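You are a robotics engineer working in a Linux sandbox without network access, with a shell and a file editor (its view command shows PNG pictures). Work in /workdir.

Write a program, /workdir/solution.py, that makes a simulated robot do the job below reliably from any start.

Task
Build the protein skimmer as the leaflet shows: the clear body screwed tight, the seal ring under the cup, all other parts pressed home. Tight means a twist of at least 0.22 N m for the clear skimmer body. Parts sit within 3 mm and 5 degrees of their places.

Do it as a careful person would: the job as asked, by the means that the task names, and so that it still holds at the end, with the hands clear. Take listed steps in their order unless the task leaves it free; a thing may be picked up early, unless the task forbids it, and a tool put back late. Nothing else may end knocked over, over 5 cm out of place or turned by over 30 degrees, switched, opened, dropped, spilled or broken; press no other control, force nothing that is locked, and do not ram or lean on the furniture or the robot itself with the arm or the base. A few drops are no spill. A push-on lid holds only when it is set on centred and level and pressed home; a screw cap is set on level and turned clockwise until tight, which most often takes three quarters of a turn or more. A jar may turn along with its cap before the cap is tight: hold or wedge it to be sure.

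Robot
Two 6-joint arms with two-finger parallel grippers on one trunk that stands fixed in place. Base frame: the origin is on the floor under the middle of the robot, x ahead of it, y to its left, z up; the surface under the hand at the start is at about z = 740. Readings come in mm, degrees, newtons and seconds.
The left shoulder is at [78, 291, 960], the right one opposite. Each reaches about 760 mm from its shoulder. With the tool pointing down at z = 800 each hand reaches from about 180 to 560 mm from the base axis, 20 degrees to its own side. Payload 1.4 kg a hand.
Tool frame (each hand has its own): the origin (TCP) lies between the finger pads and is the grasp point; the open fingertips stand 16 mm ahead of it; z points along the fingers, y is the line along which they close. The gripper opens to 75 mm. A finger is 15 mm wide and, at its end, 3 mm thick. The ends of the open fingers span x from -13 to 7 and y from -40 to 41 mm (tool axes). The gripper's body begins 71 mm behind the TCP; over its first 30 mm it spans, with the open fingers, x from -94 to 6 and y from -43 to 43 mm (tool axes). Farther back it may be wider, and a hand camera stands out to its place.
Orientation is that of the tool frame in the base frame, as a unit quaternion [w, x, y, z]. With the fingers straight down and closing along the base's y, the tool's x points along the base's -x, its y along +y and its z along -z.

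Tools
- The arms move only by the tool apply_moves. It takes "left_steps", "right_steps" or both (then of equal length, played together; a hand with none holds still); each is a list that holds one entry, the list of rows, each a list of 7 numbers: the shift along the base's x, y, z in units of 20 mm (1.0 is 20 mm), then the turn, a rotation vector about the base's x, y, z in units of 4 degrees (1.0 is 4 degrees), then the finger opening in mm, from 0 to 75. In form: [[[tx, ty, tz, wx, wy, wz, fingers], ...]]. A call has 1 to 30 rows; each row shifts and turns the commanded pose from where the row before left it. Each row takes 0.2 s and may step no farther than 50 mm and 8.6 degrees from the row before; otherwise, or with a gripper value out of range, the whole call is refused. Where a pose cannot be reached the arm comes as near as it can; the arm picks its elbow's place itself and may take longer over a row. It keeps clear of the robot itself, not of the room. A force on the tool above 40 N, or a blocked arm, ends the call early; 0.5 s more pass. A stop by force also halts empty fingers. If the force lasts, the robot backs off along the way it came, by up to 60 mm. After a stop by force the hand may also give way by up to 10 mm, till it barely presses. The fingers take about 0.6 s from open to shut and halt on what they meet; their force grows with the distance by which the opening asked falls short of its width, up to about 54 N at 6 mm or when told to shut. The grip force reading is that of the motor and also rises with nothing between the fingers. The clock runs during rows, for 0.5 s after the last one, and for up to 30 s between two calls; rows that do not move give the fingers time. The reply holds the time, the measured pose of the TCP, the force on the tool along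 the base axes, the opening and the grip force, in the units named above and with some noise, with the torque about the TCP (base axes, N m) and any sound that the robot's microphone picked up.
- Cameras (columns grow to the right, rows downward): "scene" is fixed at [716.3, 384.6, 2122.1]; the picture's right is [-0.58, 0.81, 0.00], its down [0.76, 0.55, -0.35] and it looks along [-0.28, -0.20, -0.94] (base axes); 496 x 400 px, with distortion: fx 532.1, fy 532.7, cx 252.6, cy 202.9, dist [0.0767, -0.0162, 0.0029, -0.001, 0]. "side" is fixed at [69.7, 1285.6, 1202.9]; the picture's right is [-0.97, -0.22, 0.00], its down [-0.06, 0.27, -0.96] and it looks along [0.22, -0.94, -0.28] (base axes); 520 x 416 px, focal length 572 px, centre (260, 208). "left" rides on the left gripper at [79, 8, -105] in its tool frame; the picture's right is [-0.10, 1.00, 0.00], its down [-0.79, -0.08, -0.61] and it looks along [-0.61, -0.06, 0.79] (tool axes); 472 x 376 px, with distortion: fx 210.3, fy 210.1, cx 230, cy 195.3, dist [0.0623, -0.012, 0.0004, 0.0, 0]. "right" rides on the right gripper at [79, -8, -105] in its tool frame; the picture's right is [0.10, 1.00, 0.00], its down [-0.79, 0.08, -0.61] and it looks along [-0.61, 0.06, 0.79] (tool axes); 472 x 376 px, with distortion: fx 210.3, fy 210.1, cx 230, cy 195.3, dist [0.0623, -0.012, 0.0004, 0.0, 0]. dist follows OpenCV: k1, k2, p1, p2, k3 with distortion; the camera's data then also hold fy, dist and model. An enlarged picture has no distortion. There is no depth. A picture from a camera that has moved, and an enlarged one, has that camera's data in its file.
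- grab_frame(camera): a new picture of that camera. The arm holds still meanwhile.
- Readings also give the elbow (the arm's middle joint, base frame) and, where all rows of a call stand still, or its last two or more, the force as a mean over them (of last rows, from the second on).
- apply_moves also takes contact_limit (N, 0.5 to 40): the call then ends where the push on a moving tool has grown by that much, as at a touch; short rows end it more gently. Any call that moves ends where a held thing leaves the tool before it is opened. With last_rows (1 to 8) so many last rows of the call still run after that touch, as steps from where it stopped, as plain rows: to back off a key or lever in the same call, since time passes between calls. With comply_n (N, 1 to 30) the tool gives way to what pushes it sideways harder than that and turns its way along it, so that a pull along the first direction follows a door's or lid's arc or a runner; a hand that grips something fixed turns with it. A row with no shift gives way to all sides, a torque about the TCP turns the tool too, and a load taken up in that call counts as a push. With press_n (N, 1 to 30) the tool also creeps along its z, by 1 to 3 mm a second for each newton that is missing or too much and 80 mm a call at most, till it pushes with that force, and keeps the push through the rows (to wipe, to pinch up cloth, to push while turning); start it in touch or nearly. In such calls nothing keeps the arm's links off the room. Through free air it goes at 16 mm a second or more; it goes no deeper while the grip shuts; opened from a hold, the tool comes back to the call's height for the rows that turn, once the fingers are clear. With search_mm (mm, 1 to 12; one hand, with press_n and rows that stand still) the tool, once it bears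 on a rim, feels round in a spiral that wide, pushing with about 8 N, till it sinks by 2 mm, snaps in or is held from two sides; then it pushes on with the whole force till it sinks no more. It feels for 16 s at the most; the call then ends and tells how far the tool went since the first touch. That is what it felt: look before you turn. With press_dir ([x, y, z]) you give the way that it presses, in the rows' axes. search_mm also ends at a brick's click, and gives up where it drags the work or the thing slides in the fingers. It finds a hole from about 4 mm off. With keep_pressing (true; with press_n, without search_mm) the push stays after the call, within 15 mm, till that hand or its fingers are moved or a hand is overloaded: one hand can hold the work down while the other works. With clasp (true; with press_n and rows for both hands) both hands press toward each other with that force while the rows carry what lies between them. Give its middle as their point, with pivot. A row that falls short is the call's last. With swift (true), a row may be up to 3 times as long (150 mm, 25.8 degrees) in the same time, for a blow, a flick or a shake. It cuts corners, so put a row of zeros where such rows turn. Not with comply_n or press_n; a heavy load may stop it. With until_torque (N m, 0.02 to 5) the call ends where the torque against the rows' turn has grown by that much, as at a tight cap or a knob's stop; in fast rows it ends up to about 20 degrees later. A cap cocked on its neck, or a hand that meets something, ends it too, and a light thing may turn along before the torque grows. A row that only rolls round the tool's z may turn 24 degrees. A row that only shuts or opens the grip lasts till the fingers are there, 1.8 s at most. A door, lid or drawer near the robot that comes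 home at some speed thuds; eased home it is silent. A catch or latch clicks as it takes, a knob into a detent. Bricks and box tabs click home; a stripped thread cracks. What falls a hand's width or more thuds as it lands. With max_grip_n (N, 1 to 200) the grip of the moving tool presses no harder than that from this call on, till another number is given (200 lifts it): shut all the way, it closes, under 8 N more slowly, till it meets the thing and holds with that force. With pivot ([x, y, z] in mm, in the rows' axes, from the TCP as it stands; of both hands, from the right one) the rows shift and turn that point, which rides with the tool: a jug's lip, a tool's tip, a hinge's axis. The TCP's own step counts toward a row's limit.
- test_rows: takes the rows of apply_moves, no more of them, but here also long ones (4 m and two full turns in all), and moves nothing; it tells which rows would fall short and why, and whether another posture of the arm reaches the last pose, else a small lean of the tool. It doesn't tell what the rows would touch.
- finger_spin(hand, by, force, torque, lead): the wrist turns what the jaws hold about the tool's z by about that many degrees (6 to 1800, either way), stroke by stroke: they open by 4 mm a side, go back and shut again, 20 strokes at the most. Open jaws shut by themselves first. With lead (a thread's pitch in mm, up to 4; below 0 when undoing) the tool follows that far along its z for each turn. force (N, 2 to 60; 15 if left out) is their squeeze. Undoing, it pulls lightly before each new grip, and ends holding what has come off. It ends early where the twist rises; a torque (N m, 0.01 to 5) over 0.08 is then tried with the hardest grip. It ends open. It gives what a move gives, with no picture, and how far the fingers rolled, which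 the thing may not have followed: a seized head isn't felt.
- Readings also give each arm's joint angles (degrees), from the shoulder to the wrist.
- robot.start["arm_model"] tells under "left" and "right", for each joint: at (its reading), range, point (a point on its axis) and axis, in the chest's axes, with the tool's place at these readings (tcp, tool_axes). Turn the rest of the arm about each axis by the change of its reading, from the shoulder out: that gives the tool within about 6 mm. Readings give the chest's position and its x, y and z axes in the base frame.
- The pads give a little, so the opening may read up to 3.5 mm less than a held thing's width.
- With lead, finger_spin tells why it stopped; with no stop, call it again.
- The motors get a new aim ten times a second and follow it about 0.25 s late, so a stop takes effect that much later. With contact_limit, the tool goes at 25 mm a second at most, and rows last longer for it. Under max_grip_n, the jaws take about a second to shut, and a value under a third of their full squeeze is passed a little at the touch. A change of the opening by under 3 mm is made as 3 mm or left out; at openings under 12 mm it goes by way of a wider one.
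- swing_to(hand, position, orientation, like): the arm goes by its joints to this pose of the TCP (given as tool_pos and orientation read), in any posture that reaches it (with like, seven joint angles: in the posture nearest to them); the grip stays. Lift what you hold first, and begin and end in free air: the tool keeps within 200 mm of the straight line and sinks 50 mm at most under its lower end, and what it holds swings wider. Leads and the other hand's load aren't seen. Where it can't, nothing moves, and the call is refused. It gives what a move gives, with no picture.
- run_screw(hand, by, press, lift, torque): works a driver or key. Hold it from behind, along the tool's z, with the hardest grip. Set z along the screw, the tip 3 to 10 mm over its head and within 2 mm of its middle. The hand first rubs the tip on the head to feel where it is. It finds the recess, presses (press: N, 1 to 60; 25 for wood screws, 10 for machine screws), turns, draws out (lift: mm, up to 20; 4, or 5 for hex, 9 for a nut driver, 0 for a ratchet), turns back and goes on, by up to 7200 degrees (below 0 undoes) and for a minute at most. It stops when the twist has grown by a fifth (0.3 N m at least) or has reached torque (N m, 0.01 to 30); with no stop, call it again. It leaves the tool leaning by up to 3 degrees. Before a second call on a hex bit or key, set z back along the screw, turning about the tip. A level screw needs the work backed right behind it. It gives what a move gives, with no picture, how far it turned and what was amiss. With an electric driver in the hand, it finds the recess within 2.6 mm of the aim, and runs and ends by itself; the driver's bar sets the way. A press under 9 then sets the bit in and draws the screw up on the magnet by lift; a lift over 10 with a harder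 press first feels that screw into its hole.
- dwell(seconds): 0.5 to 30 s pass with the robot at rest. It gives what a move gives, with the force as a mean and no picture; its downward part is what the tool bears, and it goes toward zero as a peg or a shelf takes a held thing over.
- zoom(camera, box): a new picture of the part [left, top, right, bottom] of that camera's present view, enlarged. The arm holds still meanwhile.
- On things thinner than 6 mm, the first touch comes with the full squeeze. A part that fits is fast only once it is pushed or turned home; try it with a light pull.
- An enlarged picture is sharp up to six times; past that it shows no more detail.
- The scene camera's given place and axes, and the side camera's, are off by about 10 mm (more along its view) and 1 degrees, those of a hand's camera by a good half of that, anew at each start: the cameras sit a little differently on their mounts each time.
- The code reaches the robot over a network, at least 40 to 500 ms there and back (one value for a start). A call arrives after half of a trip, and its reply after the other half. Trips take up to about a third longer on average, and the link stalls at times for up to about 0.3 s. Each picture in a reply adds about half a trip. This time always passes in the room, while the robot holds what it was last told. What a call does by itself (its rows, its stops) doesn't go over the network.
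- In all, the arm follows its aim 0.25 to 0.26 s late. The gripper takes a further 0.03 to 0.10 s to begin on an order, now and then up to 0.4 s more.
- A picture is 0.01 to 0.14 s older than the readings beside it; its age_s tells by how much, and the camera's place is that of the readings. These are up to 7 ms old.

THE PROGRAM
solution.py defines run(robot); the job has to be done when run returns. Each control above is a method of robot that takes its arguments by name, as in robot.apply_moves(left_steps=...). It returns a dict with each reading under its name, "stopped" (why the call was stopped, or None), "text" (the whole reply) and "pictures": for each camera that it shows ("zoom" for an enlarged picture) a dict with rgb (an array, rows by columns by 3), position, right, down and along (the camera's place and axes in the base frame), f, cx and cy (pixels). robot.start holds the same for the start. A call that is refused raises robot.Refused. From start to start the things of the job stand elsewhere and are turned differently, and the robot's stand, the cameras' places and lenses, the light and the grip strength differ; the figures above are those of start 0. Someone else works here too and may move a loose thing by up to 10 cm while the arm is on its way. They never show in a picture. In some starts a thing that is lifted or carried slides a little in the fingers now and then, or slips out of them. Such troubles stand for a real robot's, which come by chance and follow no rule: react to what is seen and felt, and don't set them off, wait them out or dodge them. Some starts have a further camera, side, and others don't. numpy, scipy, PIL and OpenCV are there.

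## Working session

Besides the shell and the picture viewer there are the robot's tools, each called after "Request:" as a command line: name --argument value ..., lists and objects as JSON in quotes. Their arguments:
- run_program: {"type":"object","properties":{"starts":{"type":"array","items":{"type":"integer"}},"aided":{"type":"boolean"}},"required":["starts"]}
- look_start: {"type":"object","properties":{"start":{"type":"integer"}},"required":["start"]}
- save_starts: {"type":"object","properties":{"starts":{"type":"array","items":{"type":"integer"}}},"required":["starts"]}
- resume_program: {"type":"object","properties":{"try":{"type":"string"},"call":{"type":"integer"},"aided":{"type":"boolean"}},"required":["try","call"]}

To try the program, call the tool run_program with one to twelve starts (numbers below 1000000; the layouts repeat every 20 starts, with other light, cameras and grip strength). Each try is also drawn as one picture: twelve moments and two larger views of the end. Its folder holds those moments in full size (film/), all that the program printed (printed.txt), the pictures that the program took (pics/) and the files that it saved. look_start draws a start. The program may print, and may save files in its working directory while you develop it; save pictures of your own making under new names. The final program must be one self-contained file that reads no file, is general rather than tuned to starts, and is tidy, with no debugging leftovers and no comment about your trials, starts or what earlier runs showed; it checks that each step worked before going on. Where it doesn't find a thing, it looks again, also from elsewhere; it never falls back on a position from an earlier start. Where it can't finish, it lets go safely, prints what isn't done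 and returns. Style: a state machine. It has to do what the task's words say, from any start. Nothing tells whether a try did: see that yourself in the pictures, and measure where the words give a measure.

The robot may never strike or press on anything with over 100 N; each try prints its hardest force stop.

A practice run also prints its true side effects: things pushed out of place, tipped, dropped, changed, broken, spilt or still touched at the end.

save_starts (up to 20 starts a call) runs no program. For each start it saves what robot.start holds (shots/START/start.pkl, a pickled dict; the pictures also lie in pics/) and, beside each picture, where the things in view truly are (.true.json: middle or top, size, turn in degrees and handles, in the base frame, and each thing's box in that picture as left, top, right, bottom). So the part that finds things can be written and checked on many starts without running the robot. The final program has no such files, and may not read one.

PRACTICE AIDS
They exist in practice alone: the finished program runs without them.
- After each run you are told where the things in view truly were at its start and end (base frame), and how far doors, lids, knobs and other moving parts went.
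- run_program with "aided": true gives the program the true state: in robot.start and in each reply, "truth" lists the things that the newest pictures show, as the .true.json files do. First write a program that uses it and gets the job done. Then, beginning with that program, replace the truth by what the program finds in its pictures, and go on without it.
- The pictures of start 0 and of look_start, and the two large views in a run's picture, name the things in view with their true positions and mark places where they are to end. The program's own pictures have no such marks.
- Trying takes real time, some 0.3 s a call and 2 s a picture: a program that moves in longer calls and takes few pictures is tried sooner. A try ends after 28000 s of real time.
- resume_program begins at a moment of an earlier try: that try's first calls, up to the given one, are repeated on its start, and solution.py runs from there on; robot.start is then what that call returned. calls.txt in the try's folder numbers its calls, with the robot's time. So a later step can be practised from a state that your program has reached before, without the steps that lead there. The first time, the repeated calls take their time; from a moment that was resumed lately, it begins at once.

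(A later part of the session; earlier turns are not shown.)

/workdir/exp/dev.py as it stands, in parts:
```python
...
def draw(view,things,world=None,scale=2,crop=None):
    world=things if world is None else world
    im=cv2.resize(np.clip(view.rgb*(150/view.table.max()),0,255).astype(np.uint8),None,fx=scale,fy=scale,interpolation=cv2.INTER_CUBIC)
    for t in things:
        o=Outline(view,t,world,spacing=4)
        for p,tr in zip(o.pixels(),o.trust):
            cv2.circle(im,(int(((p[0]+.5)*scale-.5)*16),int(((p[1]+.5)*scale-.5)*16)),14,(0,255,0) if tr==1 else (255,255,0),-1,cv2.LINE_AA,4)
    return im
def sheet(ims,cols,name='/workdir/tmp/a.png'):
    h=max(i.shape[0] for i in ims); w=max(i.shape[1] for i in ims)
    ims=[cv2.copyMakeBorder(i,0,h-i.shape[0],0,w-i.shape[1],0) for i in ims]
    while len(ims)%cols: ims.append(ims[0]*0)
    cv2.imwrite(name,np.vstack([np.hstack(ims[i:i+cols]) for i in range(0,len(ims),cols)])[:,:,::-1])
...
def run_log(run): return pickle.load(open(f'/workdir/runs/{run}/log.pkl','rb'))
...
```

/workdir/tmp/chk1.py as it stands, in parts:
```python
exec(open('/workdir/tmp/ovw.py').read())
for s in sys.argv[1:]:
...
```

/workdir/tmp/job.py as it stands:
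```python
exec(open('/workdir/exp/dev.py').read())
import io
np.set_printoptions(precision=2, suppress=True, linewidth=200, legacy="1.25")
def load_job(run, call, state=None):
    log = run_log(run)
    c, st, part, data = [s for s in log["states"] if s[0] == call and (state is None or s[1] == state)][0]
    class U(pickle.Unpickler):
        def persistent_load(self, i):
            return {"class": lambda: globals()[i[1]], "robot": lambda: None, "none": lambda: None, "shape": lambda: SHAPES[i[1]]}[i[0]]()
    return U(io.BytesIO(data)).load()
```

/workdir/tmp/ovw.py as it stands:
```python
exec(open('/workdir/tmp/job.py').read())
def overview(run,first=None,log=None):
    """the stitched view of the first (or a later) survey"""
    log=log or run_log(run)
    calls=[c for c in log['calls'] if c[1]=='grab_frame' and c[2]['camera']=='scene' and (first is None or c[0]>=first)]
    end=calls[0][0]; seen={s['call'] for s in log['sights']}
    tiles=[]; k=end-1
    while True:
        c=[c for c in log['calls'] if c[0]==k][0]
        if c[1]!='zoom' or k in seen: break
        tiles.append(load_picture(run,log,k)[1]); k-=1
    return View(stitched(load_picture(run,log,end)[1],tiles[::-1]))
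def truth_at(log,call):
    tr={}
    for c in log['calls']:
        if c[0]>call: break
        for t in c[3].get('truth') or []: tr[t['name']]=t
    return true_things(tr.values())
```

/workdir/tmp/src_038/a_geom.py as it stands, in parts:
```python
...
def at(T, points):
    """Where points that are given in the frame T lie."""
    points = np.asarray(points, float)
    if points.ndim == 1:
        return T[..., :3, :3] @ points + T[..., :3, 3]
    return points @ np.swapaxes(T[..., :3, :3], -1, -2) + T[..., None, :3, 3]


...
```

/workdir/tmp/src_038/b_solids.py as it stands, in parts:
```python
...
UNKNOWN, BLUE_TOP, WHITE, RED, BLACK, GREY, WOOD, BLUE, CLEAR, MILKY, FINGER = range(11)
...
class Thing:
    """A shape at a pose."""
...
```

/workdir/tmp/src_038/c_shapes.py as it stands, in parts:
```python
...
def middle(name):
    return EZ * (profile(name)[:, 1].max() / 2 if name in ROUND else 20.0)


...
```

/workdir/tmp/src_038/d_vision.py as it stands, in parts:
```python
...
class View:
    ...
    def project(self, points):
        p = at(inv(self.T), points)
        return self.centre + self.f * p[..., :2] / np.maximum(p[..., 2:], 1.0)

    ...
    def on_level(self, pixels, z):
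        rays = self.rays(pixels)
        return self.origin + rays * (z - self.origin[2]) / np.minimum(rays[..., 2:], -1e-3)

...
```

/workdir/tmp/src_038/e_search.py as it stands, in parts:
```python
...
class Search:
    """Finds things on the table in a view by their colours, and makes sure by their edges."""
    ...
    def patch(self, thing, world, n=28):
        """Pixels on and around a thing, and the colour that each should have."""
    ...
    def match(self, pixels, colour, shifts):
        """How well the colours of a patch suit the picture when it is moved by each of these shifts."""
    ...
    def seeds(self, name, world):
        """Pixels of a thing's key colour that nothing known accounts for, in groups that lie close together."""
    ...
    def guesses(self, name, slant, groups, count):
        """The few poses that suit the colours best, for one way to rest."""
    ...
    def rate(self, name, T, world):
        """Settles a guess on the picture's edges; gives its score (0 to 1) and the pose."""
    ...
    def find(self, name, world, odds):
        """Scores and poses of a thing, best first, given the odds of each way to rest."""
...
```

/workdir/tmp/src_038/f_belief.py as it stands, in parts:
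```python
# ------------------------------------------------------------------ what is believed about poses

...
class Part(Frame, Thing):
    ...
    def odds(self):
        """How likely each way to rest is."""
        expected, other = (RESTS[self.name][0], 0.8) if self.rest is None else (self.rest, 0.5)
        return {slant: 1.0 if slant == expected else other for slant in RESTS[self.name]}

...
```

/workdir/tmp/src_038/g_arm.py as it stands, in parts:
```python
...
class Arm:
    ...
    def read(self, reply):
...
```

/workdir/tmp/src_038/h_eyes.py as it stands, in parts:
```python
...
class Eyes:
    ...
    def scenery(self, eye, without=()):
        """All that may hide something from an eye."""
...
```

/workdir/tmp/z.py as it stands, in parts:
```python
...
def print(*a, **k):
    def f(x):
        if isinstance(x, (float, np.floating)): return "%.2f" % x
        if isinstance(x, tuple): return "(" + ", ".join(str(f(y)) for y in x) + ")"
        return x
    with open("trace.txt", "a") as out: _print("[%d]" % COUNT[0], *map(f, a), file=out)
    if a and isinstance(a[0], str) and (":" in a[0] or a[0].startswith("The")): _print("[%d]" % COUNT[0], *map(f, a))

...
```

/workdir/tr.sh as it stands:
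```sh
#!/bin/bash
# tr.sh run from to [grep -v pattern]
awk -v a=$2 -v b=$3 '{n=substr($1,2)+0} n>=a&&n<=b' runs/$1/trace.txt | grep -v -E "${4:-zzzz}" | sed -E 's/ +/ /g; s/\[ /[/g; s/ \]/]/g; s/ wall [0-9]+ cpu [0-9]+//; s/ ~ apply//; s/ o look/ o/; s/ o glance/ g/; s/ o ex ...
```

Request:
run_program --starts '[36,40,41,42,43,44,45,46,47,48,49,50]' --aided true

```text
start 36: the program ran to its end; ended at 778 s after 570 calls; force stops 0; side effects: none; picture: runs/038_start36/film.png
truly, at the start (base frame, mm): skimmer base middle [288.0, 113.0, 773.0], turned -130.0 degrees; black seal ring middle [286.0, -313.0, 761.0], turned -63.0 degrees; red bubble plate middle [256.0, 325.0, 750.0], turned 78.0 degrees; clear skimmer body middle [457.0, -71.0, 773.0], turned -156.0 degrees; collection cup middle [340.0, -624.0, 771.0], turned -34.0 degrees; red cup lid middle [427.0, -221.0, 753.0], turned -53.0 degrees; grey drain pipe middle [431.0, 245.0, 797.0], turned -104.0 degrees; red level knob middle [474.0, 330.0, 754.0], turned 133.0 degrees; blue air tube middle [324.0, -386.0, 800.0], turned -63.0 degrees; white air muffler middle [258.0, -69.0, 753.0], turned -57.0 degrees; skimmer parts holder middle [300.0, -340.0, 754.0], turned -63.0 degrees
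truly, at the end (base frame, mm): skimmer base middle [272.0, 100.0, 773.0], turned 89.0 degrees; black seal ring middle [273.0, 100.0, 893.0], turned -139.0 degrees; red bubble plate middle [272.0, 100.0, 798.0], turned -26.0 degrees; clear skimmer body middle [272.0, 100.0, 842.0], turned 52.0 degrees; collection cup middle [272.0, 100.0, 926.0], turned 71.0 degrees; red cup lid middle [272.0, 100.0, 964.0], turned -10.0 degrees; grey drain pipe middle [273.0, 168.0, 826.0], turned -34.0 degrees; red level knob middle [273.0, 168.0, 881.0], turned 166.0 degrees; blue air tube middle [272.0, 34.0, 840.0], turned -75.0 degrees; white air muffler middle [272.0, 34.0, 897.0], turned -39.0 degrees; skimmer parts holder middle [300.0, -341.0, 754.0], turned -63.0 degrees
[57] grasp: the base has slipped out of the fingers
[570] The skimmer is built.
wall 863 cpu 65 calls 570

start 40: the program ran to its end; ended at 628 s after 455 calls; force stops 2, the hardest at 51 N; side effects: none; picture: runs/038_start40/film.png
truly, at the start (base frame, mm): skimmer base middle [318.0, 15.0, 773.0], turned 107.0 degrees; black seal ring middle [300.0, -207.0, 761.0], turned -100.0 degrees; red bubble plate middle [460.0, 475.0, 750.0], turned 32.0 degrees; clear skimmer body middle [448.0, 303.0, 773.0], turned 153.0 degrees; collection cup middle [495.0, -257.0, 771.0], turned 131.0 degrees; red cup lid middle [540.0, -17.0, 753.0], turned 115.0 degrees; grey drain pipe middle [319.0, 405.0, 797.0], turned -96.0 degrees; red level knob middle [460.0, 125.0, 754.0], turned -117.0 degrees; blue air tube middle [285.0, -287.0, 800.0], turned -100.0 degrees; white air muffler middle [449.0, -391.0, 753.0], turned 36.0 degrees; skimmer parts holder middle [295.0,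 -236.0, 754.0], turned -100.0 degrees
truly, at the end (base frame, mm): skimmer base middle [318.0, 15.0, 773.0], turned 107.0 degrees; black seal ring middle [318.0, 15.0, 893.0], turned 68.0 degrees; red bubble plate middle [318.0, 15.0, 798.0], turned -34.0 degrees; clear skimmer body middle [318.0, 15.0, 842.0], turned -7.0 degrees; collection cup middle [318.0, 15.0, 926.0], turned -176.0 degrees; red cup lid middle [318.0, 15.0, 964.0], turned 137.0 degrees; grey drain pipe middle [306.0, 404.0, 750.0], turned -104.0 degrees; red level knob middle [460.0, 125.0, 754.0], turned -117.0 degrees; blue air tube middle [285.0, -287.0, 800.0], turned -100.0 degrees; white air muffler middle [449.0, -391.0, 753.0], turned 36.0 degrees; skimmer parts holder middle [295.0, -236.0, 754.0], turned -100.0 degrees
[96] reach: the left arm was stopped: stopped in row 1 (left hand): the force on the tool passed its limit at 51 N (the readings are from after the stop); the commanded pose is now the measured one
[115] reach: the left arm was stopped: stopped in row 1 (left hand): the force on the tool passed its limit at 44 N (the readings are from after the stop); the commanded pose is now the measured one
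[395] choose: there is no way to bring the pipe home
[406] choose: there is no way to bring the pipe home
[414] choose: there is no way to bring the pipe home
[422] choose: there is no way to bring the pipe home
[430] choose: there is no way to bring the pipe home
[438] choose: there is no way to bring the pipe home
[446] choose: there is no way to bring the pipe home
[454] choose: there is no way to bring the pipe home
[455] Not fitted: pipe, knob, tube, muffler
wall 737 cpu 78 calls 455

start 41: the program ran to its end; ended at 868 s after 615 calls; force stops 0; side effects: none; picture: runs/038_start41/film.png
truly, at the start (base frame, mm): skimmer base middle [383.0, -9.0, 773.0], turned -7.0 degrees; black seal ring middle [417.0, -209.0, 761.0], turned -72.0 degrees; red bubble plate middle [576.0, 88.0, 750.0], turned -79.0 degrees; clear skimmer body middle [412.0, 182.0, 773.0], turned -146.0 degrees; collection cup middle [380.0, -505.0, 771.0], turned 154.0 degrees; red cup lid middle [327.0, -407.0, 753.0], turned 31.0 degrees; grey drain pipe middle [575.0, 273.0, 797.0], turned -126.0 degrees; red level knob middle [567.0, -20.0, 754.0], turned 66.0 degrees; blue air tube middle [443.0, -287.0, 800.0], turned -72.0 degrees; white air muffler middle [304.0, -115.0, 753.0], turned 115.0 degrees; skimmer parts holder middle [427.0, -237.0, 754.0], turned -72.0 degrees
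truly, at the end (base frame, mm): skimmer base middle [383.0, -10.0, 773.0], turned -7.0 degrees; black seal ring middle [383.0, -10.0, 893.0], turned -47.0 degrees; red bubble plate middle [383.0, -10.0, 798.0], turned -106.0 degrees; clear skimmer body middle [383.0, -10.0, 842.0], turned -122.0 degrees; collection cup middle [383.0, -10.0, 926.0], turned -135.0 degrees; red cup lid middle [383.0, -10.0, 964.0], turned 114.0 degrees; grey drain pipe middle [450.0, -18.0, 826.0], turned 58.0 degrees; red level knob middle [450.0, -18.0, 881.0], turned 90.0 degrees; blue air tube middle [317.0, -2.0, 840.0], turned 63.0 degrees; white air muffler middle [317.0, -2.0, 897.0], turned 138.0 degrees
[615] The skimmer is built.
wall 929 cpu 63 calls 615

start 42: the program ran to its end; ended at 883 s after 564 calls; force stops 0; side effects: none; picture: runs/038_start42/film.png
truly, at the start (base frame, mm): skimmer base middle [290.0, 31.0, 773.0], turned -152.0 degrees; black seal ring middle [514.0, -179.0, 761.0], turned -87.0 degrees; red bubble plate middle [342.0, 233.0, 750.0], turned -143.0 degrees; clear skimmer body middle [508.0, 69.0, 773.0], turned -10.0 degrees; collection cup middle [313.0, -276.0, 771.0], turned -97.0 degrees; red cup lid middle [225.0, -289.0, 753.0], turned 105.0 degrees; grey drain pipe middle [272.0, 351.0, 797.0], turned -106.0 degrees; red level knob middle [382.0, 373.0, 754.0], turned -29.0 degrees; blue air tube middle [518.0, -261.0, 800.0], turned -87.0 degrees; white air muffler middle [198.0, -102.0, 753.0], turned -32.0 degrees; skimmer parts holder middle [516.0, -209.0, 754.0], turned -87.0 degrees
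truly, at the end (base frame, mm): skimmer base middle [291.0, 31.0, 773.0], turned -152.0 degrees; black seal ring middle [290.0, 31.0, 893.0], turned 23.0 degrees; red bubble plate middle [291.0, 31.0, 798.0], turned -175.0 degrees; clear skimmer body middle [291.0, 31.0, 842.0], turned -28.0 degrees; collection cup middle [291.0, 31.0, 926.0], turned -67.0 degrees; red cup lid middle [291.0, 31.0, 964.0], turned -153.0 degrees; grey drain pipe middle [230.0, -1.0, 826.0], turned 152.0 degrees; red level knob middle [230.0, -1.0, 881.0], turned -141.0 degrees; blue air tube middle [349.0, 61.0, 840.0], turned 158.0 degrees; white air muffler middle [349.0, 61.0, 897.0], turned -161.0 degrees
[564] The skimmer is built.
wall 987 cpu 102 calls 564

start 43: the program ran to its end; ended at 914 s after 623 calls; force stops 0; side effects: none; picture: runs/038_start43/film.png
truly, at the start (base frame, mm): skimmer base middle [469.0, 130.0, 773.0], turned 9.0 degrees; black seal ring middle [522.0, -171.0, 761.0], turned -92.0 degrees; red bubble plate middle [341.0, -28.0, 750.0], turned 76.0 degrees; clear skimmer body middle [649.0, 331.0, 773.0], turned 117.0 degrees; collection cup middle [463.0, -349.0, 771.0], turned 64.0 degrees; red cup lid middle [526.0, -67.0, 753.0], turned 72.0 degrees; grey drain pipe middle [364.0, 395.0, 797.0], turned -121.0 degrees; red level knob middle [443.0, -45.0, 754.0], turned 122.0 degrees; blue air tube middle [520.0, -253.0, 800.0], turned -92.0 degrees; white air muffler middle [568.0, -374.0, 753.0], turned 130.0 degrees; skimmer parts holder middle [522.0, -201.0, 754.0], turned -92.0 degrees
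truly, at the end (base frame, mm): skimmer base middle [374.0, 81.0, 773.0], turned -1.0 degrees; black seal ring middle [374.0, 81.0, 893.0], turned -30.0 degrees; red bubble plate middle [374.0, 81.0, 798.0], turned 84.0 degrees; clear skimmer body middle [374.0, 81.0, 842.0], turned 140.0 degrees; collection cup middle [374.0, 81.0, 926.0], turned 116.0 degrees; red cup lid middle [374.0, 81.0, 964.0], turned 91.0 degrees; grey drain pipe middle [442.0, 80.0, 826.0], turned -77.0 degrees; red level knob middle [442.0, 80.0, 881.0], turned 107.0 degrees; blue air tube middle [308.0, 81.0, 840.0], turned -12.0 degrees; white air muffler middle [308.0, 81.0, 897.0], turned -177.0 degrees
[623] The skimmer is built.
wall 969 cpu 66 calls 623

start 44: the program ran to its end; ended at 1005 s after 582 calls; force stops 0; side effects: none; picture: runs/038_start44/film.png
truly, at the start (base frame, mm): skimmer base middle [433.0, -98.0, 773.0], turned 140.0 degrees; black seal ring middle [568.0, -265.0, 761.0], turned -86.0 degrees; red bubble plate middle [357.0, 70.0, 750.0], turned 113.0 degrees; clear skimmer body middle [495.0, 140.0, 773.0], turned -146.0 degrees; collection cup middle [610.0, -559.0, 771.0], turned 111.0 degrees; red cup lid middle [616.0, -19.0, 753.0], turned 91.0 degrees; grey drain pipe middle [546.0, 332.0, 797.0], turned -74.0 degrees; red level knob middle [377.0, 150.0, 754.0], turned 29.0 degrees; blue air tube middle [573.0, -347.0, 800.0], turned -86.0 degrees; white air muffler middle [374.0, -437.0, 753.0], turned -169.0 degrees
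truly, at the end (base frame, mm): skimmer base middle [433.0, -98.0, 773.0], turned 140.0 degrees; black seal ring middle [433.0, -99.0, 893.0], turned -46.0 degrees; red bubble plate middle [433.0, -98.0, 798.0], turned 93.0 degrees; clear skimmer body middle [433.0, -98.0, 842.0], turned 71.0 degrees; collection cup middle [433.0, -98.0, 926.0], turned 168.0 degrees; red cup lid middle [433.0, -98.0, 964.0], turned 70.0 degrees; grey drain pipe middle [380.0, -54.0, 826.0], turned -133.0 degrees; red level knob middle [380.0, -54.0, 881.0], turned -101.0 degrees; blue air tube middle [484.0, -140.0, 840.0], turned -36.0 degrees; white air muffler middle [484.0, -140.0, 897.0], turned -63.0 degrees
[582] The skimmer is built.
wall 1039 cpu 64 calls 582

start 45: the program ran to its end; ended at 1093 s after 751 calls; force stops 0; side effects: none; picture: runs/038_start45/film.png
truly, at the start (base frame, mm): skimmer base middle [441.0, 159.0, 773.0], turned -76.0 degrees; black seal ring middle [436.0, -134.0, 761.0], turned -90.0 degrees; red bubble plate middle [252.0, -52.0, 750.0], turned 145.0 degrees; clear skimmer body middle [272.0, 323.0, 773.0], turned 64.0 degrees; collection cup middle [320.0, -423.0, 771.0], turned 156.0 degrees; red cup lid middle [356.0, -4.0, 753.0], turned -119.0 degrees; grey drain pipe middle [391.0, 314.0, 797.0], turned -62.0 degrees; red level knob middle [278.0, 24.0, 754.0], turned 34.0 degrees; blue air tube middle [436.0, -216.0, 800.0], turned -90.0 degrees; white air muffler middle [339.0, -155.0, 753.0], turned -106.0 degrees; skimmer parts holder middle [436.0, -164.0, 754.0], turned -90.0 degrees; leaflet middle [690.0, 97.0, 873.0], turned -88.0 degrees
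truly, at the end (base frame, mm): skimmer base middle [386.0, 475.0, 773.0], turned -93.0 degrees; black seal ring middle [386.0, 475.0, 893.0], turned 47.0 degrees; red bubble plate middle [386.0, 475.0, 798.0], turned -114.0 degrees; clear skimmer body middle [386.0, 475.0, 842.0], turned 178.0 degrees; collection cup middle [386.0, 475.0, 926.0], turned -28.0 degrees; red cup lid middle [386.0, 475.0, 964.0], turned -47.0 degrees; grey drain pipe middle [382.0, 407.0, 826.0], turned -91.0 degrees; red level knob middle [382.0, 407.0, 881.0], turned 58.0 degrees; blue air tube middle [389.0, 541.0, 840.0], turned -84.0 degrees; white air muffler middle [389.0, 541.0, 897.0], turned -84.0 degrees
[91] set_down: the pipe is not where it was
[751] The skimmer is built.
wall 1120 cpu 78 calls 751

start 46: the program ran to its end; ended at 963 s after 579 calls; force stops 0; side effects: none; picture: runs/038_start46/film.png
truly, at the start (base frame, mm): skimmer base middle [345.0, 33.0, 773.0], turned 20.0 degrees; black seal ring middle [536.0, -40.0, 761.0], turned -106.0 degrees; red bubble plate middle [493.0, 236.0, 750.0], turned -112.0 degrees; clear skimmer body middle [328.0, 257.0, 773.0], turned -17.0 degrees; collection cup middle [483.0, -254.0, 771.0], turned 136.0 degrees; red cup lid middle [275.0, -295.0, 753.0], turned 154.0 degrees; grey drain pipe middle [497.0, 501.0, 797.0], turned -114.0 degrees; red level knob middle [285.0, 170.0, 754.0], turned 5.0 degrees; blue air tube middle [514.0, -119.0, 800.0], turned -106.0 degrees; white air muffler middle [280.0, -136.0, 753.0], turned -93.0 degrees; leaflet middle [721.0, 172.0, 873.0], turned -94.0 degrees; skimmer parts holder middle [528.0, -69.0, 754.0], turned -106.0 degrees
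truly, at the end (base frame, mm): skimmer base middle [345.0, 33.0, 773.0], turned 20.0 degrees; black seal ring middle [346.0, 33.0, 893.0], turned -60.0 degrees; red bubble plate middle [345.0, 33.0, 798.0], turned -153.0 degrees; clear skimmer body middle [345.0, 33.0, 842.0], turned 114.0 degrees; collection cup middle [345.0, 33.0, 926.0], turned -173.0 degrees; red cup lid middle [345.0, 33.0, 964.0], turned -83.0 degrees; grey drain pipe middle [409.0, 56.0, 826.0], turned 170.0 degrees; red level knob middle [409.0, 56.0, 881.0], turned 55.0 degrees; blue air tube middle [283.0, 11.0, 840.0], turned 119.0 degrees; white air muffler middle [283.0, 11.0, 897.0], turned 100.0 degrees
[282] reach: the cup is not where it was
[579] The skimmer is built.
wall 992 cpu 63 calls 579

start 47: the program ran to its end; ended at 841 s after 597 calls; force stops 0; side effects: none; picture: runs/038_start47/film.png
truly, at the start (base frame, mm): skimmer base middle [538.0, -93.0, 773.0], turned 78.0 degrees; black seal ring middle [468.0, -274.0, 761.0], turned -97.0 degrees; red bubble plate middle [358.0, 89.0, 750.0], turned -72.0 degrees; clear skimmer body middle [508.0, 171.0, 773.0], turned -61.0 degrees; collection cup middle [350.0, -509.0, 771.0], turned -16.0 degrees; red cup lid middle [332.0, -18.0, 753.0], turned 70.0 degrees; grey drain pipe middle [634.0, 226.0, 797.0], turned -99.0 degrees; red level knob middle [409.0, -109.0, 754.0], turned -94.0 degrees; blue air tube middle [458.0, -355.0, 800.0], turned -97.0 degrees; white air muffler middle [530.0, -429.0, 753.0], turned -104.0 degrees; skimmer parts holder middle [465.0, -304.0, 754.0], turned -97.0 degrees
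truly, at the end (base frame, mm): skimmer base middle [329.0, -160.0, 773.0], turned 90.0 degrees; black seal ring middle [329.0, -160.0, 893.0], turned -50.0 degrees; red bubble plate middle [329.0, -160.0, 798.0], turned -34.0 degrees; clear skimmer body middle [329.0, -160.0, 842.0], turned -8.0 degrees; collection cup middle [329.0, -160.0, 926.0], turned 42.0 degrees; red cup lid middle [329.0, -160.0, 964.0], turned 52.0 degrees; grey drain pipe middle [329.0, -92.0, 826.0], turned 174.0 degrees; red level knob middle [329.0, -92.0, 881.0], turned -13.0 degrees; blue air tube middle [328.0, -226.0, 840.0], turned -145.0 degrees; white air muffler middle [328.0, -226.0, 897.0], turned -84.0 degrees
[597] The skimmer is built.
wall 867 cpu 68 calls 597

start 48: the program ran to its end; ended at 831 s after 625 calls; force stops 0; side effects: none; picture: runs/038_start48/film.png
truly, at the start (base frame, mm): skimmer base middle [444.0, 5.0, 773.0], turned -67.0 degrees; black seal ring middle [358.0, -266.0, 761.0], turned -56.0 degrees; red bubble plate middle [267.0, -131.0, 750.0], turned -11.0 degrees; clear skimmer body middle [606.0, 386.0, 773.0], turned -140.0 degrees; collection cup middle [580.0, -488.0, 771.0], turned 150.0 degrees; red cup lid middle [305.0, 45.0, 753.0], turned -116.0 degrees; grey drain pipe middle [521.0, 224.0, 797.0], turned -57.0 degrees; red level knob middle [454.0, 315.0, 754.0], turned 175.0 degrees; blue air tube middle [404.0, -333.0, 800.0], turned -56.0 degrees; white air muffler middle [572.0, -110.0, 753.0], turned -112.0 degrees; skimmer parts holder middle [374.0, -290.0, 754.0], turned -56.0 degrees
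truly, at the end (base frame, mm): skimmer base middle [376.0, -35.0, 773.0], turned 43.0 degrees; black seal ring middle [376.0, -34.0, 893.0], turned -42.0 degrees; red bubble plate middle [376.0, -35.0, 798.0], turned 18.0 degrees; clear skimmer body middle [376.0, -35.0, 842.0], turned -9.0 degrees; collection cup middle [376.0, -35.0, 926.0], turned -159.0 degrees; red cup lid middle [376.0, -35.0, 964.0], turned -140.0 degrees; grey drain pipe middle [426.0, 12.0, 826.0], turned 126.0 degrees; red level knob middle [426.0, 12.0, 881.0], turned -172.0 degrees; blue air tube middle [328.0, -80.0, 840.0], turned -92.0 degrees; white air muffler middle [328.0, -80.0, 897.0], turned -109.0 degrees; skimmer parts holder middle [372.0, -289.0, 754.0], turned -57.0 degrees
[564] reach: the muffler is not where it was
[625] The skimmer is built.
wall 897 cpu 62 calls 625

start 49: the program ran to its end; ended at 1154 s after 643 calls; force stops 0; side effects: none; picture: runs/038_start49/film.png
truly, at the start (base frame, mm): skimmer base middle [349.0, -31.0, 773.0], turned -24.0 degrees; black seal ring middle [346.0, -223.0, 761.0], turned -67.0 degrees; red bubble plate middle [403.0, 416.0, 750.0], turned 123.0 degrees; clear skimmer body middle [530.0, 255.0, 773.0], turned 51.0 degrees; collection cup middle [393.0, -452.0, 771.0], turned 1.0 degrees; red cup lid middle [523.0, -191.0, 753.0], turned 82.0 degrees; grey drain pipe middle [312.0, 308.0, 797.0], turned -102.0 degrees; red level knob middle [196.0, 15.0, 754.0], turned -162.0 degrees; blue air tube middle [378.0, -298.0, 800.0], turned -67.0 degrees; white air muffler middle [236.0, -390.0, 753.0], turned -15.0 degrees; skimmer parts holder middle [358.0, -250.0, 754.0], turned -67.0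 degrees; leaflet middle [693.0, -136.0, 873.0], turned -95.0 degrees
truly, at the end (base frame, mm): skimmer base middle [285.0, -36.0, 773.0], turned 73.0 degrees; black seal ring middle [285.0, -36.0, 893.0], turned 21.0 degrees; red bubble plate middle [285.0, -36.0, 798.0], turned 42.0 degrees; clear skimmer body middle [285.0, -36.0, 842.0], turned -129.0 degrees; collection cup middle [285.0, -36.0, 926.0], turned 76.0 degrees; red cup lid middle [285.0, -36.0, 964.0], turned 118.0 degrees; grey drain pipe middle [304.0, 29.0, 826.0], turned -88.0 degrees; red level knob middle [304.0, 29.0, 881.0], turned -178.0 degrees; blue air tube middle [266.0, -100.0, 840.0], turned -107.0 degrees; white air muffler middle [266.0, -100.0, 897.0], turned 113.0 degrees; skimmer parts holder middle [355.0, -250.0, 754.0], turned -69.0 degrees; purple rock middle [319.0, 846.0, 765.0], turned -5.0 degrees
[469] reach: the right arm was stopped: out of reach
[643] The skimmer is built.
wall 1172 cpu 128 calls 643

start 50: the program ran to its end; ended at 1161 s after 719 calls; force stops 0; side effects: none; picture: runs/038_start50/film.png
truly, at the start (base frame, mm): skimmer base middle [409.0, -75.0, 773.0], turned -127.0 degrees; black seal ring middle [324.0, -251.0, 761.0], turned -88.0 degrees; red bubble plate middle [217.0, -47.0, 750.0], turned 4.0 degrees; clear skimmer body middle [262.0, 459.0, 773.0], turned 108.0 degrees; collection cup middle [441.0, -506.0, 771.0], turned -138.0 degrees; red cup lid middle [227.0, -377.0, 753.0], turned -73.0 degrees; grey drain pipe middle [307.0, 341.0, 797.0], turned -52.0 degrees; red level knob middle [403.0, 102.0, 754.0], turned 49.0 degrees; blue air tube middle [328.0, -333.0, 800.0], turned -88.0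 degrees; white air muffler middle [330.0, -411.0, 753.0], turned 18.0 degrees; skimmer parts holder middle [326.0, -281.0, 754.0], turned -88.0 degrees
truly, at the end (base frame, mm): skimmer base middle [347.0, -40.0, 773.0], turned 75.0 degrees; black seal ring middle [346.0, -40.0, 893.0], turned 27.0 degrees; red bubble plate middle [347.0, -40.0, 798.0], turned -77.0 degrees; clear skimmer body middle [347.0, -40.0, 842.0], turned 26.0 degrees; collection cup middle [347.0, -40.0, 926.0], turned -68.0 degrees; red cup lid middle [347.0, -40.0, 964.0], turned -117.0 degrees; grey drain pipe middle [365.0, 26.0, 826.0], turned -48.0 degrees; red level knob middle [365.0, 26.0, 881.0], turned 99.0 degrees; blue air tube middle [330.0, -104.0, 840.0], turned -119.0 degrees; white air muffler middle [330.0, -104.0, 897.0], turned -70.0 degrees; skimmer parts holder middle [324.0, -279.0, 754.0], turned -89.0 degrees
[159] line_up: the body has slipped out of the fingers
[223] line_up: the body has slipped out of the fingers
[719] The skimmer is built.
wall 1160 cpu 90 calls 719
```

```bash
cd /workdir && ./tr.sh 038_start40 0 135 | cut -c1-200
```

```text
[0] == survey base left 
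[1] l 11 [149.5 522.7 1019.7] F [0 -0.3 0.3] M [0.04 0.04 0.05] w 75.10 0.10 
[2] ~ swing l 0 [149.1 521.8 1019.3] F [1.5 1.2 0.1] M [-0.02 0.03 0.01] w 75.10 0 
[3] r 5 [149.6 -522.9 1021.2] F [0.7 -2.3 1.3] M [-0.03 0.03 -0.05] w 75.10 0 
[4] ~ swing r 0 [149.5 -522.6 1020.3] F [0.6 -2.2 2] M [0 0.05 -0.02] w 75.10 0 
[14] x scene leaflet 0.99/2/372/6.2
[15] x scene base 0.90/1/736/2.9
[16] x scene holder 0.94/0/276/1.2
[17] x scene ring 0.78/0/231/3.1
[18] x scene tube 0.88/0/84/0.8
[19] x scene body 0.92/0/204/1.5
[20] x scene muffler 0.87/0/90/0.7
[21] x scene lid 0.98/0/115/1.5
[22] x scene plate 0.96/0/129/0.5
[23] x scene knob 0.89/0/89/1.1
[24] x scene cup 0.96/0/187/1.2
[25] x scene pipe 0.83/1/47/0.8
[25] truth [318, 15, 773] 0 107 [740, 806] base [318, 15, 773] 107 0
[25] == calibrate base left 
[26] o left fingers 0.95/6/188/10.0
[27] o left fingers 0.93/0/196/0.1
[28] l 8 [290.8 249.1 999.5] F [-1.3 0.9 -0.7] M [-0.06 0.02 -0.07] w 75.10 0.20 
[29] g left *base 0.86/1/423/19.1; base 0.88/0/248/1.0; body 0.72/0/44/0.1; holder 0.72/0/52/0.3; plate 1/0/48/0.4; lid 0.99/0/34/0.4; ring 0.63/0/46/0.3; knob 0.96/0/34/0.2; muffler 0.93/0/43/0.7
[30] l 9 [353.2 129.6 999.8] F [0.3 -0.4 0.1] M [0.04 0.05 0.05] w 75.10 0 
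[31] g left base 0.90/2/259/9.3; holder 0.75/0/60/0.9; tube 0.97/0/30/0.5; lid 1/0/40/1.7; cup 0.64/0/16/0.4; ring 0.73/0/30/0.3; knob 0.97/0/34/0.5; muffler 0.91/0/44/0.1
[32] l 16 [345.4 330.4 996.4] F [4.4 0.3 2.6] M [-0.03 0.03 -0.05] w 75.10 0 
[33] g left body 0.86/0/62/1.5; plate 0.99/0/41/0.5; knob 0.98/0/34/1.2; 
[34] l 8 [333.6 197.7 1000.7] F [3.4 -0.9 2.3] M [0.05 0.05 0.08] w 75.10 0 
[35] g left base 0.86/1/259/3.1; body 0.80/0/64/0.5; holder 0.80/0/15/0.2; plate 0.67/0/18/0.4; lid 0.92/0/42/0.1; cup 0.76/0/31/1.1; ring 0.51/0/23/0.4; knob 1/0/33/0.2; muffler 0.91/0/45/0.6
[36] l 11 [146.5 518.4 1017.4] F [0.7 -3.3 -2.9] M [0.06 0.07 0.08] w 75.10 0.10 
[37] o right fingers 0.96/3/196/6.9
[38] o right fingers 0.96/0/193/0.1
[39] r 8 [290.7 -251.2 999.9] F [-1.3 0.4 1.2] M [0.03 0.05 0.09] w 75.10 0.10 
[40] g right *base 0.79/0/463/10.0; holder 0.92/0/80/1.4; base 0.78/0/249/1.0; tube 0.98/0/42/0.5; body 0.75/0/62/0.3; cup 0.63/0/52/1.4; ring 0.71/0/72/0.3; lid 0.89/0/19/0.4; muffler 0.78/0/51/0.5; 
[41] r 9 [345.1 -129.4 997.9] F [-3 -1.9 -1.8] M [-0.06 0 -0.06] w 75.10 0 
[42] g right base 0.82/0/271/3.0; holder 0.93/0/19/0.6; body 0.68/0/76/0.6; ring 0.67/0/25/0.5; lid 0.97/0/42/0.9; plate 0.95/0/50/0.3; knob 1/0/32/0.3
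[43] r 16 [339.1 -329.1 993.7] F [4.2 0.3 1.9] M [-0.02 0.04 0] w 75.10 0.10 
[44] g right holder 0.93/0/28/2.8; tube 0.91/0/29/0.5; cup 0.79/0/52/1.3; ring 0.58/0/28/0.4; lid 0.62/0/21/0.6; muffler 0.87/0/49/0.6; 
[45] r 8 [334.3 -198.7 996.9] F [3 0.7 2.8] M [-0.03 0.05 -0.03] w 75.10 0 
[46] g right base 0.71/0/275/2.8; body 0.79/0/62/0.6; cup 0.76/0/55/0.5; lid 1/0/44/0.5; muffler 0.73/0/51/0.6; plate 0.92/0/51/0.3; knob 0.99/0/29/0.3
[47] r 11 [146.2 -518.9 1019.2] F [1.3 2.2 -1.9] M [-0.01 0.03 -0.05] w 75.10 0 
[47] truth [318, 15, 773] 0 107 [740, 806] base [318, 15, 773] 107 0
[47] == explore base left 
[47] truth [318, 15, 773] 0 107 [740, 806] base [318, 15, 773] 107 0
[47] == choose base left 
[47] == reach plate left [482.57 -47.95 0.01]
[48] l 11 [458.8 476.9 852] F [-4.8 -1.4 0.3] M [-0.04 0.03 -0.05] w 35 0.20 
[49] g left body 0.64/0/42/2.7; plate 0.94/0/70/0.6; 
[50] o left plate 0.94/2/293/1.0
[51] l 1 [460.8 476.2 814.6] F [-0.3 0 1.1] M [-0.07 0.04 -0.05] w 35 0.10 
[52] o left plate 0.95/4/301/2.2
[53] l 8 [459 474 789.1] F [-4.6 -2.3 0.5] M [-0.03 -0.06 0.04] w 35 0 
[54] l 8 [460.7 476.9 791.1] F [0.7 0 0.9] M [-0.06 0.03 0.02] w 35 0 
[55] o left plate 0.97/7/310/2.5
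[56] l 8 [461.2 479.9 771.5] F [0.1 -0.9 1.7] M [-0.07 0 0.03] w 35 0.10 
[56] == close_in plate left [482.47 -47.92 0.01]
[57] l 8 [460.2 479.9 767.3] F [-1.5 -1 0.5] M [-0.06 0.02 0.08] w 35 0.10 
[58] l 8 [461.2 479.9 766.3] F [-0.6 -1.3 1.2] M [0 -0.01 0.03] w 35 0.10 
[59] l 8 [458.9 479 764.6] F [1.6 0.3 1.4] M [-0.02 0.01 0.04] w 35 0.10 
[60] o left plate 0.97/0/302/0.4
[60] truth [460, 475, 750] 0 32 [740, 760] base [318, 15, 773] 107 0
[60] == grasp plate left [482.47 -47.92 0.01]
[61] l 2 [457.8 478.7 762.1] F [2.4 1.1 0.9] M [-0.01 -0.01 0.01] w 16 54.30 
[62] l 8 [457 477.9 798.1] F [-2.3 -0.6 -1.9] M [-0.02 -0.03 -0.04] w 16 53.50 
[63] o left fingers 0.97/1/91/0.6; plate 0.99/0/84/0.3
[63] truth [459, 475, 785] 1 33 [775, 796] base [318, 15, 773] 107 0
[63] == line_up plate left [481.72 -11.99 1.07]
[64] l 22 [310.8 9.1 844.1] F [2.6 -1.9 0.3] M [0.01 0.01 -0.06] w 16 53.60 
[65] o left fingers 0.89/1/91/0.4; plate 0.97/0/84/0.2
[66] o left base 0.93/1/371/2.5
[67] r 21 [223.8 -100.4 913] F [-0.1 -0.2 2.4] M [-0.13 0.08 0.09] w 75.10 0.10 
[68] g right base 0.80/0/277/2.4; holder 0.88/0/47/0.8; body 0.74/0/52/0.5; plate 0.95/0/48/0.5; ring 0.83/0/97/0.4; cup 0.80/0/42/0.6; lid 0.86/0/50/0.3; muffler 0.54/0/56/0.3; 
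[69] o left base 0.93/0/383/0.2; plate 0.95/0/126/0.1
[70] o right base 0.82/0/509/0.2; plate 0.96/0/109/0.3
[71] l 8 [311.4 9.4 829.2] F [-1.1 0.3 1.2] M [0.03 0.01 -0.02] w 16 53.90  m [1.82 17.41 0.14]
[72] l 8 [311.8 11 828.8] F [0.2 -0.4 1.3] M [0.03 0.01 -0.03] w 16 53.80  m [0.78 17.04 0.08]
[73] l 8 [313.4 10.8 829.6] F [0.5 -1.5 0.4] M [0.03 0.02 -0.01] w 16 54.50  m [0.85 17.84 0.21]
[74] o left base 0.94/1/406/0.9; plate 0.96/1/288/0.4
[75] o right base 0.80/1/494/0.7; plate 0.93/1/302/0.8
[76] l 8 [311.4 11.7 828.3] F [-2.7 4.5 0.9] M [0.03 0.01 -0.02] w 16 53.80  m [2.03 16.58 0.51]
[77] l 8 [312.3 10.5 827.8] F [0.9 -0.1 0.1] M [0.02 0 0.01] w 16 54.40  m [0.38 16.06 0.08]
[78] o left base 0.95/1/397/0.8; plate 0.95/0/286/0.1
[79] o right base 0.79/1/503/0.4; plate 0.92/1/294/0.3
[79] truth [317, 15, 814] 0 -34 [804, 824] base [318, 15, 773] 107 0
[79] == press plate left [0.07 15.82 0.09]
[80] l 11 [312.3 9.5 814.6] F [-0.3 0 1.1] M [-0.04 0.01 -0.02] w 16 53.80  m [0.7 2.69 0.42]
[81] l 2 [311.8 9.7 812.8] F [2.3 -1.6 4.2] M [0.02 -0.03 -0.03] w 16 53.80  m [0.67 0.91 0.31]
[82] l 3 [311.2 9.8 811.8] F [-0.5 1.7 11] M [-0.08 -0.08 -0.03] w 16 53.90  m [1.15 -0.08 0.42]
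[83] l 3 [311.1 9.9 811] F [0.9 -0.7 13.1] M [-0.04 -0.06 0] w 16 53.60  m [1.18 -0.88 0.31]
[84] l 3 [311.4 10.3 809.1] F [0.4 0.9 19.2] M [-0.11 0.08 -0.01] w 16 53.60 {'heard': 'snap'}  m [0.87 -2.76 0.31]
[85] l 9 [312.7 10.6 812] F [-0.4 0.5 -0.2] M [-0.16 0.06 0] w 16 53.80  m [0.64 0.14 0.1]
[85] truth [317, 15, 798] 0 -34 [788, 808] base [318, 15, 773] 107 0
[85] == release plate left [0.64 0.14 0.1]
[86] l 2 [312.8 10.7 812] F [0.6 0.6 -0.2] M [0.02 0.04 0] w 35 0.10  m [0.64 0.14 0.1]
[87] l 8 [313.9 10 859.6] F [-0.3 1.4 -2] M [-0.03 0 -0.04] w 35 0  m [0.64 0.14 0.1]
[88] o left base 0.89/0/454/0.8; plate 0.84/0/126/0.7
[89] o right base 0.83/0/406/0.4; plate 0.95/0/131/0.2
[90] o left base 0.91/1/654/0.9; plate 0.90/1/344/0.7
[91] o right base 0.84/1/483/0.2; plate 0.90/1/381/0.3
[91] truth [318, 15, 798] 0 -34 [788, 808] base [318, 15, 773] 107 0
[91] == choose plate left [0.06 -0.01 0.11]
[91] == reach body left [320.73 9.91 99.75]
[92] r 21 [148.4 -519.3 1019.7] F [0.6 4 -2.8] M [-0.02 -0.01 -0.08] w 75.10 0.20 
[93] l 13 [360.1 356.8 841.7] F [-0.1 1.1 1.9] M [-0.04 0.07 -0.06] w 54.70 0.10 
[94] g left body 0.49/1/64/3.2; base 0.80/0/43/0.8; lid 0.89/0/43/0.2; cup 0.74/0/40/0.2; knob 0.97/0/28/0.2; muffler 0.87/0/36/0.5
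[95] o left body 0.46/0/191/0.9
[96] l 1 [361.3 355.2 820.2] F [0.3 0.7 -1.3] M [0.05 0 -0.03] w 54.70 0 stopped in row 1 (left hand): the force on the tool passed its limit a 
[96] reach: the left arm was stopped: stopped in row 1 (left hand): the force on the tool passed its limit at 51 N (the readings are from after the stop); the commanded pose is now the measured one
[96] truth [448, 303, 773] 100 153 [723, 823] base [318, 15, 773] 107 0
[96] == recover body left [320.99 9.91 99.73]
[97] ~ swing l 0 [363.1 356.9 821.4] F [-1 -1.7 0.2] M [0.02 -0.04 0.06] w 54.70 0 
[97] truth [448, 303, 773] 100 153 [723, 823] base [318, 15, 773] 107 0
[97] == get_clear body left [320.99 9.91 99.73]
[98] l 2 [362.9 356.6 821.3] F [-0.9 -1.7 -0.1] M [0.02 0.01 0] w 54.70 0.20 
[99] l 7 [365.9 357.5 862.6] F [0.6 -2.2 -4.1] M [0.05 -0.05 0.05] w 54.70 0 
[99] truth [448, 303, 773] 100 153 [723, 823] base [318, 15, 773] 107 0
[99] == survey body left [320.99 9.91 99.73]
[100] l 12 [151.3 518.1 1025.3] F [0 -2.3 -2] M [0.03 -0.03 0.02] w 54.70 0.20 
[101] x scene leaflet 0.99/1/372/3.5
[102] x scene base 0.89/0/683/1.2
[103] x scene holder 0.95/0/272/0.6
[104] x scene ring 0.79/0/233/2.3
[105] x scene tube 0.85/0/84/0.5
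[106] x scene body 0.92/0/202/2.2
[107] x scene muffler 0.85/0/90/0.6
[108] x scene lid 0.99/0/115/1.1
[109] x scene knob 0.87/0/89/0.8
[110] x scene cup 0.95/0/187/0.8
[111] x scene pipe 1/0/17/0.7
[111] truth [448, 303, 773] 100 153 [723, 823] base [318, 15, 773] 107 0
[111] == explore body left [320.74 10.03 99.72]
[111] truth [448, 303, 773] 100 153 [723, 823] base [318, 15, 773] 107 0
[111] == choose body left [320.74 10.03 99.72]
[111] == reach body left [320.74 10.03 99.72]
[112] l 11 [358.7 356.8 843] F [-0.6 1 2.5] M [-0.05 0.06 -0.07] w 54.70 0.10 
[113] g left body 0.51/0/64/1.1; base 0.81/0/42/0.3; lid 0.89/0/43/0.2; cup 0.82/0/40/0.1; knob 0.97/0/29/0.2; muffler 0.89/0/33/0.5
[114] o left body 0.50/1/193/0.8
[115] l 1 [362.4 357 820.7] F [0.9 0.4 -1.9] M [0.04 -0.03 -0.05] w 54.70 0.10 stopped in row 1 (left hand): the force on the tool passed its limit a 
[115] reach: the left arm was stopped: stopped in row 1 (left hand): the force on the tool passed its limit at 44 N (the readings are from after the stop); the commanded pose is now the measured one
[115] truth [448, 303, 773] 100 153 [723, 823] base [318, 15, 773] 107 0
[115] == recover body left [321.08 10.03 99.7]
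[116] ~ swing l 0 [363.1 357.7 821.1] F [-2.4 -0.5 -0.7] M [0.03 0 -0.02] w 54.70 0.10 
[116] truth [448, 303, 773] 100 153 [723, 823] base [318, 15, 773] 107 0
[116] == get_clear body left [321.08 10.03 99.7]
[117] l 2 [363 358 821.1] F [-1.3 -1.2 -0.7] M [0.02 -0.04 0.01] w 54.70 0.10 
[118] l 7 [366.8 358.9 864.2] F [0 0.1 -1.6] M [0.07 -0.02 -0.01] w 54.70 0.10 
[118] truth [448, 303, 773] 100 153 [723, 823] base [318, 15, 773] 107 0
[118] == survey body left [321.08 10.03 99.7]
[119] l 12 [152.6 520.5 1021] F [-0.7 -3.9 -3.5] M [0.02 -0.06 -0.03] w 54.70 0 
[120] x scene leaflet 0.98/1/372/3.7
[121] x scene base 0.89/0/683/1.1
[122] x scene holder 0.95/0/272/0.6
[123] x scene ring 0.79/0/233/2.4
[124] x scene tube 0.85/0/84/0.5
[125] x scene body 0.93/0/202/2.1
[126] x scene muffler 0.85/0/90/0.5
[127] x scene lid 0.99/0/115/1.1
[128] x scene knob 0.89/0/89/0.9
[129] x scene cup 0.96/0/187/0.9
[130] x scene pipe 1/0/16/0.1
[130] truth [448, 303, 773] 100 153 [723, 823] base [318, 15, 773] 107 0
[130] == explore body left [320.67 10.16 99.69]
[130] truth [448, 303, 773] 100 153 [723, 823] base [318, 15, 773] 107 0
[130] == choose body left [320.67 10.16 99.69]
[130] == reach body left [320.67 10.16 99.69]
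[131] l 11 [359 356.6 840.1] F [0.3 2 1.4] M [-0.05 0.07 -0.04] w 54.70 0.10 
[132] g left body 0.59/0/63/0.7; base 0.79/0/39/1.0; lid 0.85/0/41/0.1; cup 0.80/0/40/0.2; knob 0.98/0/27/0.2; muffler 0.89/0/33/0.5
[133] o left body 0.50/0/195/0.5
[134] l 1 [382.5 364 820.7] F [0 -0.5 7.6] M [0.22 0.36 0] w 55.10 0.40 
[135] o left body 0.34/2/206/1.5
```

View /workdir/runs/038_start40/film.png

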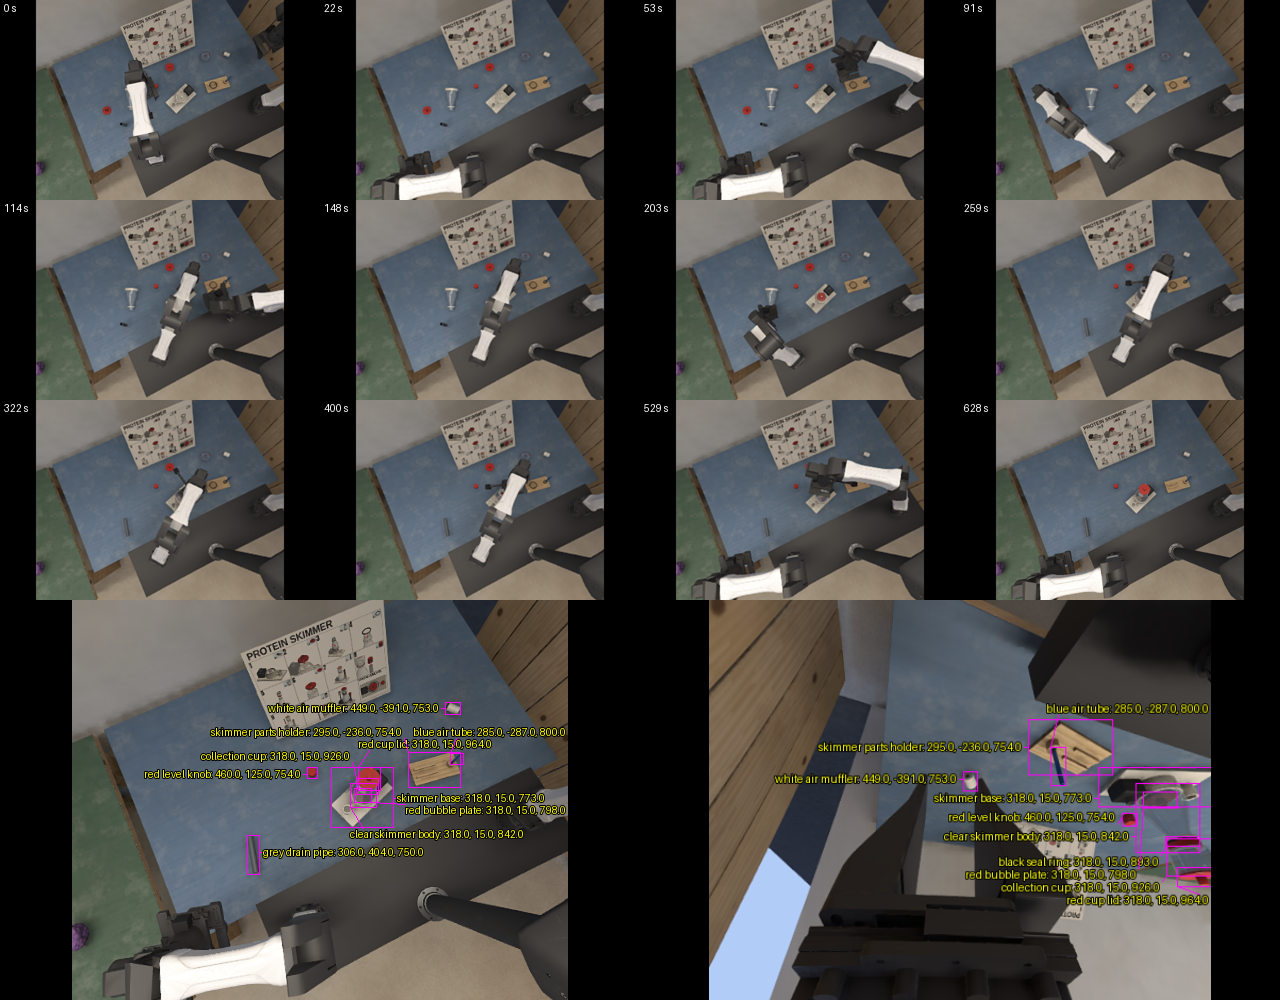

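```bash
cd /workdir && export OMP_NUM_THREADS=1 && cat > tmp/chk3.py <<'P'
exec(open('/workdir/tmp/ovw.py').read())
run='038_start40'; log=run_log(run)
job=load_job(run,25); print('believed',job.parts['pipe'].middle,job.parts['pipe'].slant,'edge',job.planner.near_edge)
v=overview(run,None,log); S=Search(v); v.T=job.eyes.cameras['scene'].T
p=job.parts['pipe']; p.found=False
W=job.eyes.scenery(v.origin)
for s,T in S.find('pipe',W,p.odds()): print(s,at(T,middle('pipe')),T[2,2])
tr=truth_at(log,20)['pipe']; print('true',tr.T[:3,3],S.rate('pipe',tr.T,W)[0],S.match(*S.patch(tr,W),np.zeros((1,2))))
g=S.seeds('pipe',W); print([(len(x),v.on_level(x.mean(0),760).round()) for x in g])
print([at(T,middle('pipe')) for T in S.guesses('pipe',0,g,6)])
im=draw(v,[tr,Thing(p.shape,p.T)],scale=1); cv2.polylines(im,[S.top],True,(255,0,0))
u=v.project(tr.T[:3,3]).astype(int); crop=cv2.resize(np.clip(v.rgb*(150/v.table.max()),0,255).astype(np.uint8)[u[1]-50:u[1]+50,u[0]-60:u[0]+60],None,fx=4,fy=4,interpolation=cv2.INTER_CUBIC)
m=cv2.resize((S.maps[[GREY,BLACK,BLUE_TOP]].transpose(1,2,0)*255).astype(np.uint8)[u[1]-50:u[1]+50,u[0]-60:u[0]+60],None,fx=4,fy=4)
im=cv2.resize(im,None,fx=800/im.shape[0],fy=800/im.shape[0],interpolation=cv2.INTER_AREA)
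cv2.imwrite('tmp/a.png',np.hstack([im,np.vstack([crop,m])])[:,:,::-1])
P
python3 tmp/chk3.py
```

```text
believed [ 157.84 -354.37  797.5 ] 0.028720567893958666 edge 168.0
0.8554984384127438 [ 158.62 -385.13  797.51] 0.9999993875210916
0.583329009532544 [314.33 406.43 797.46] 0.9999996737495356
0.3573469735881256 [ 160.64 -289.64  797.5 ] 0.9999999313642671
0.11802122399422199 [ 715.83 -598.56  750.  ] -4.970026376016953e-05
0.11576300064042737 [ 716.07 -598.57  750.  ] 4.489052044578946e-05
true [319. 405. 740.] 0.586231414898089 [0.56]
[(9, array([815., 680., 760.])), (17, array([746., 679., 760.])), (30, array([664., 683., 760.])), (24, array([616., 678., 760.])), (25, array([504., 677., 760.])), (16, array([420., 676., 760.])), (54, array([205., 556., 760.])), (44, array([167., 559., 760.])), (23, array([333., 419., 760.])), (119, array([318., 411., 760.])), (12, array([143., 545., 760.])), (4, array([368., -67., 760.])), (501, array([ 751., -593.,  760.])), (79, array([ 670., -588.,  760.])), (25, array([ 443., -371.,  760.])), (3, array([ 167., -297.,  760.])), (31, array([ 663., -598.,  760.])), (19, array([ 168., -399.,  760.])), (21, array([ 168., -339.,  760.])), (33, array([ 168., -460.,  760.]))]
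[array([313.91, 405.36, 797.5 ]), array([207.32, 550.34, 797.5 ]), array([157.88, 555.26, 797.5 ]), array([ 782.72, -573.49,  797.5 ]), array([ 165.28, -289.25,  797.5 ]), array([ 166.76, -384.26,  797.5 ])]
```

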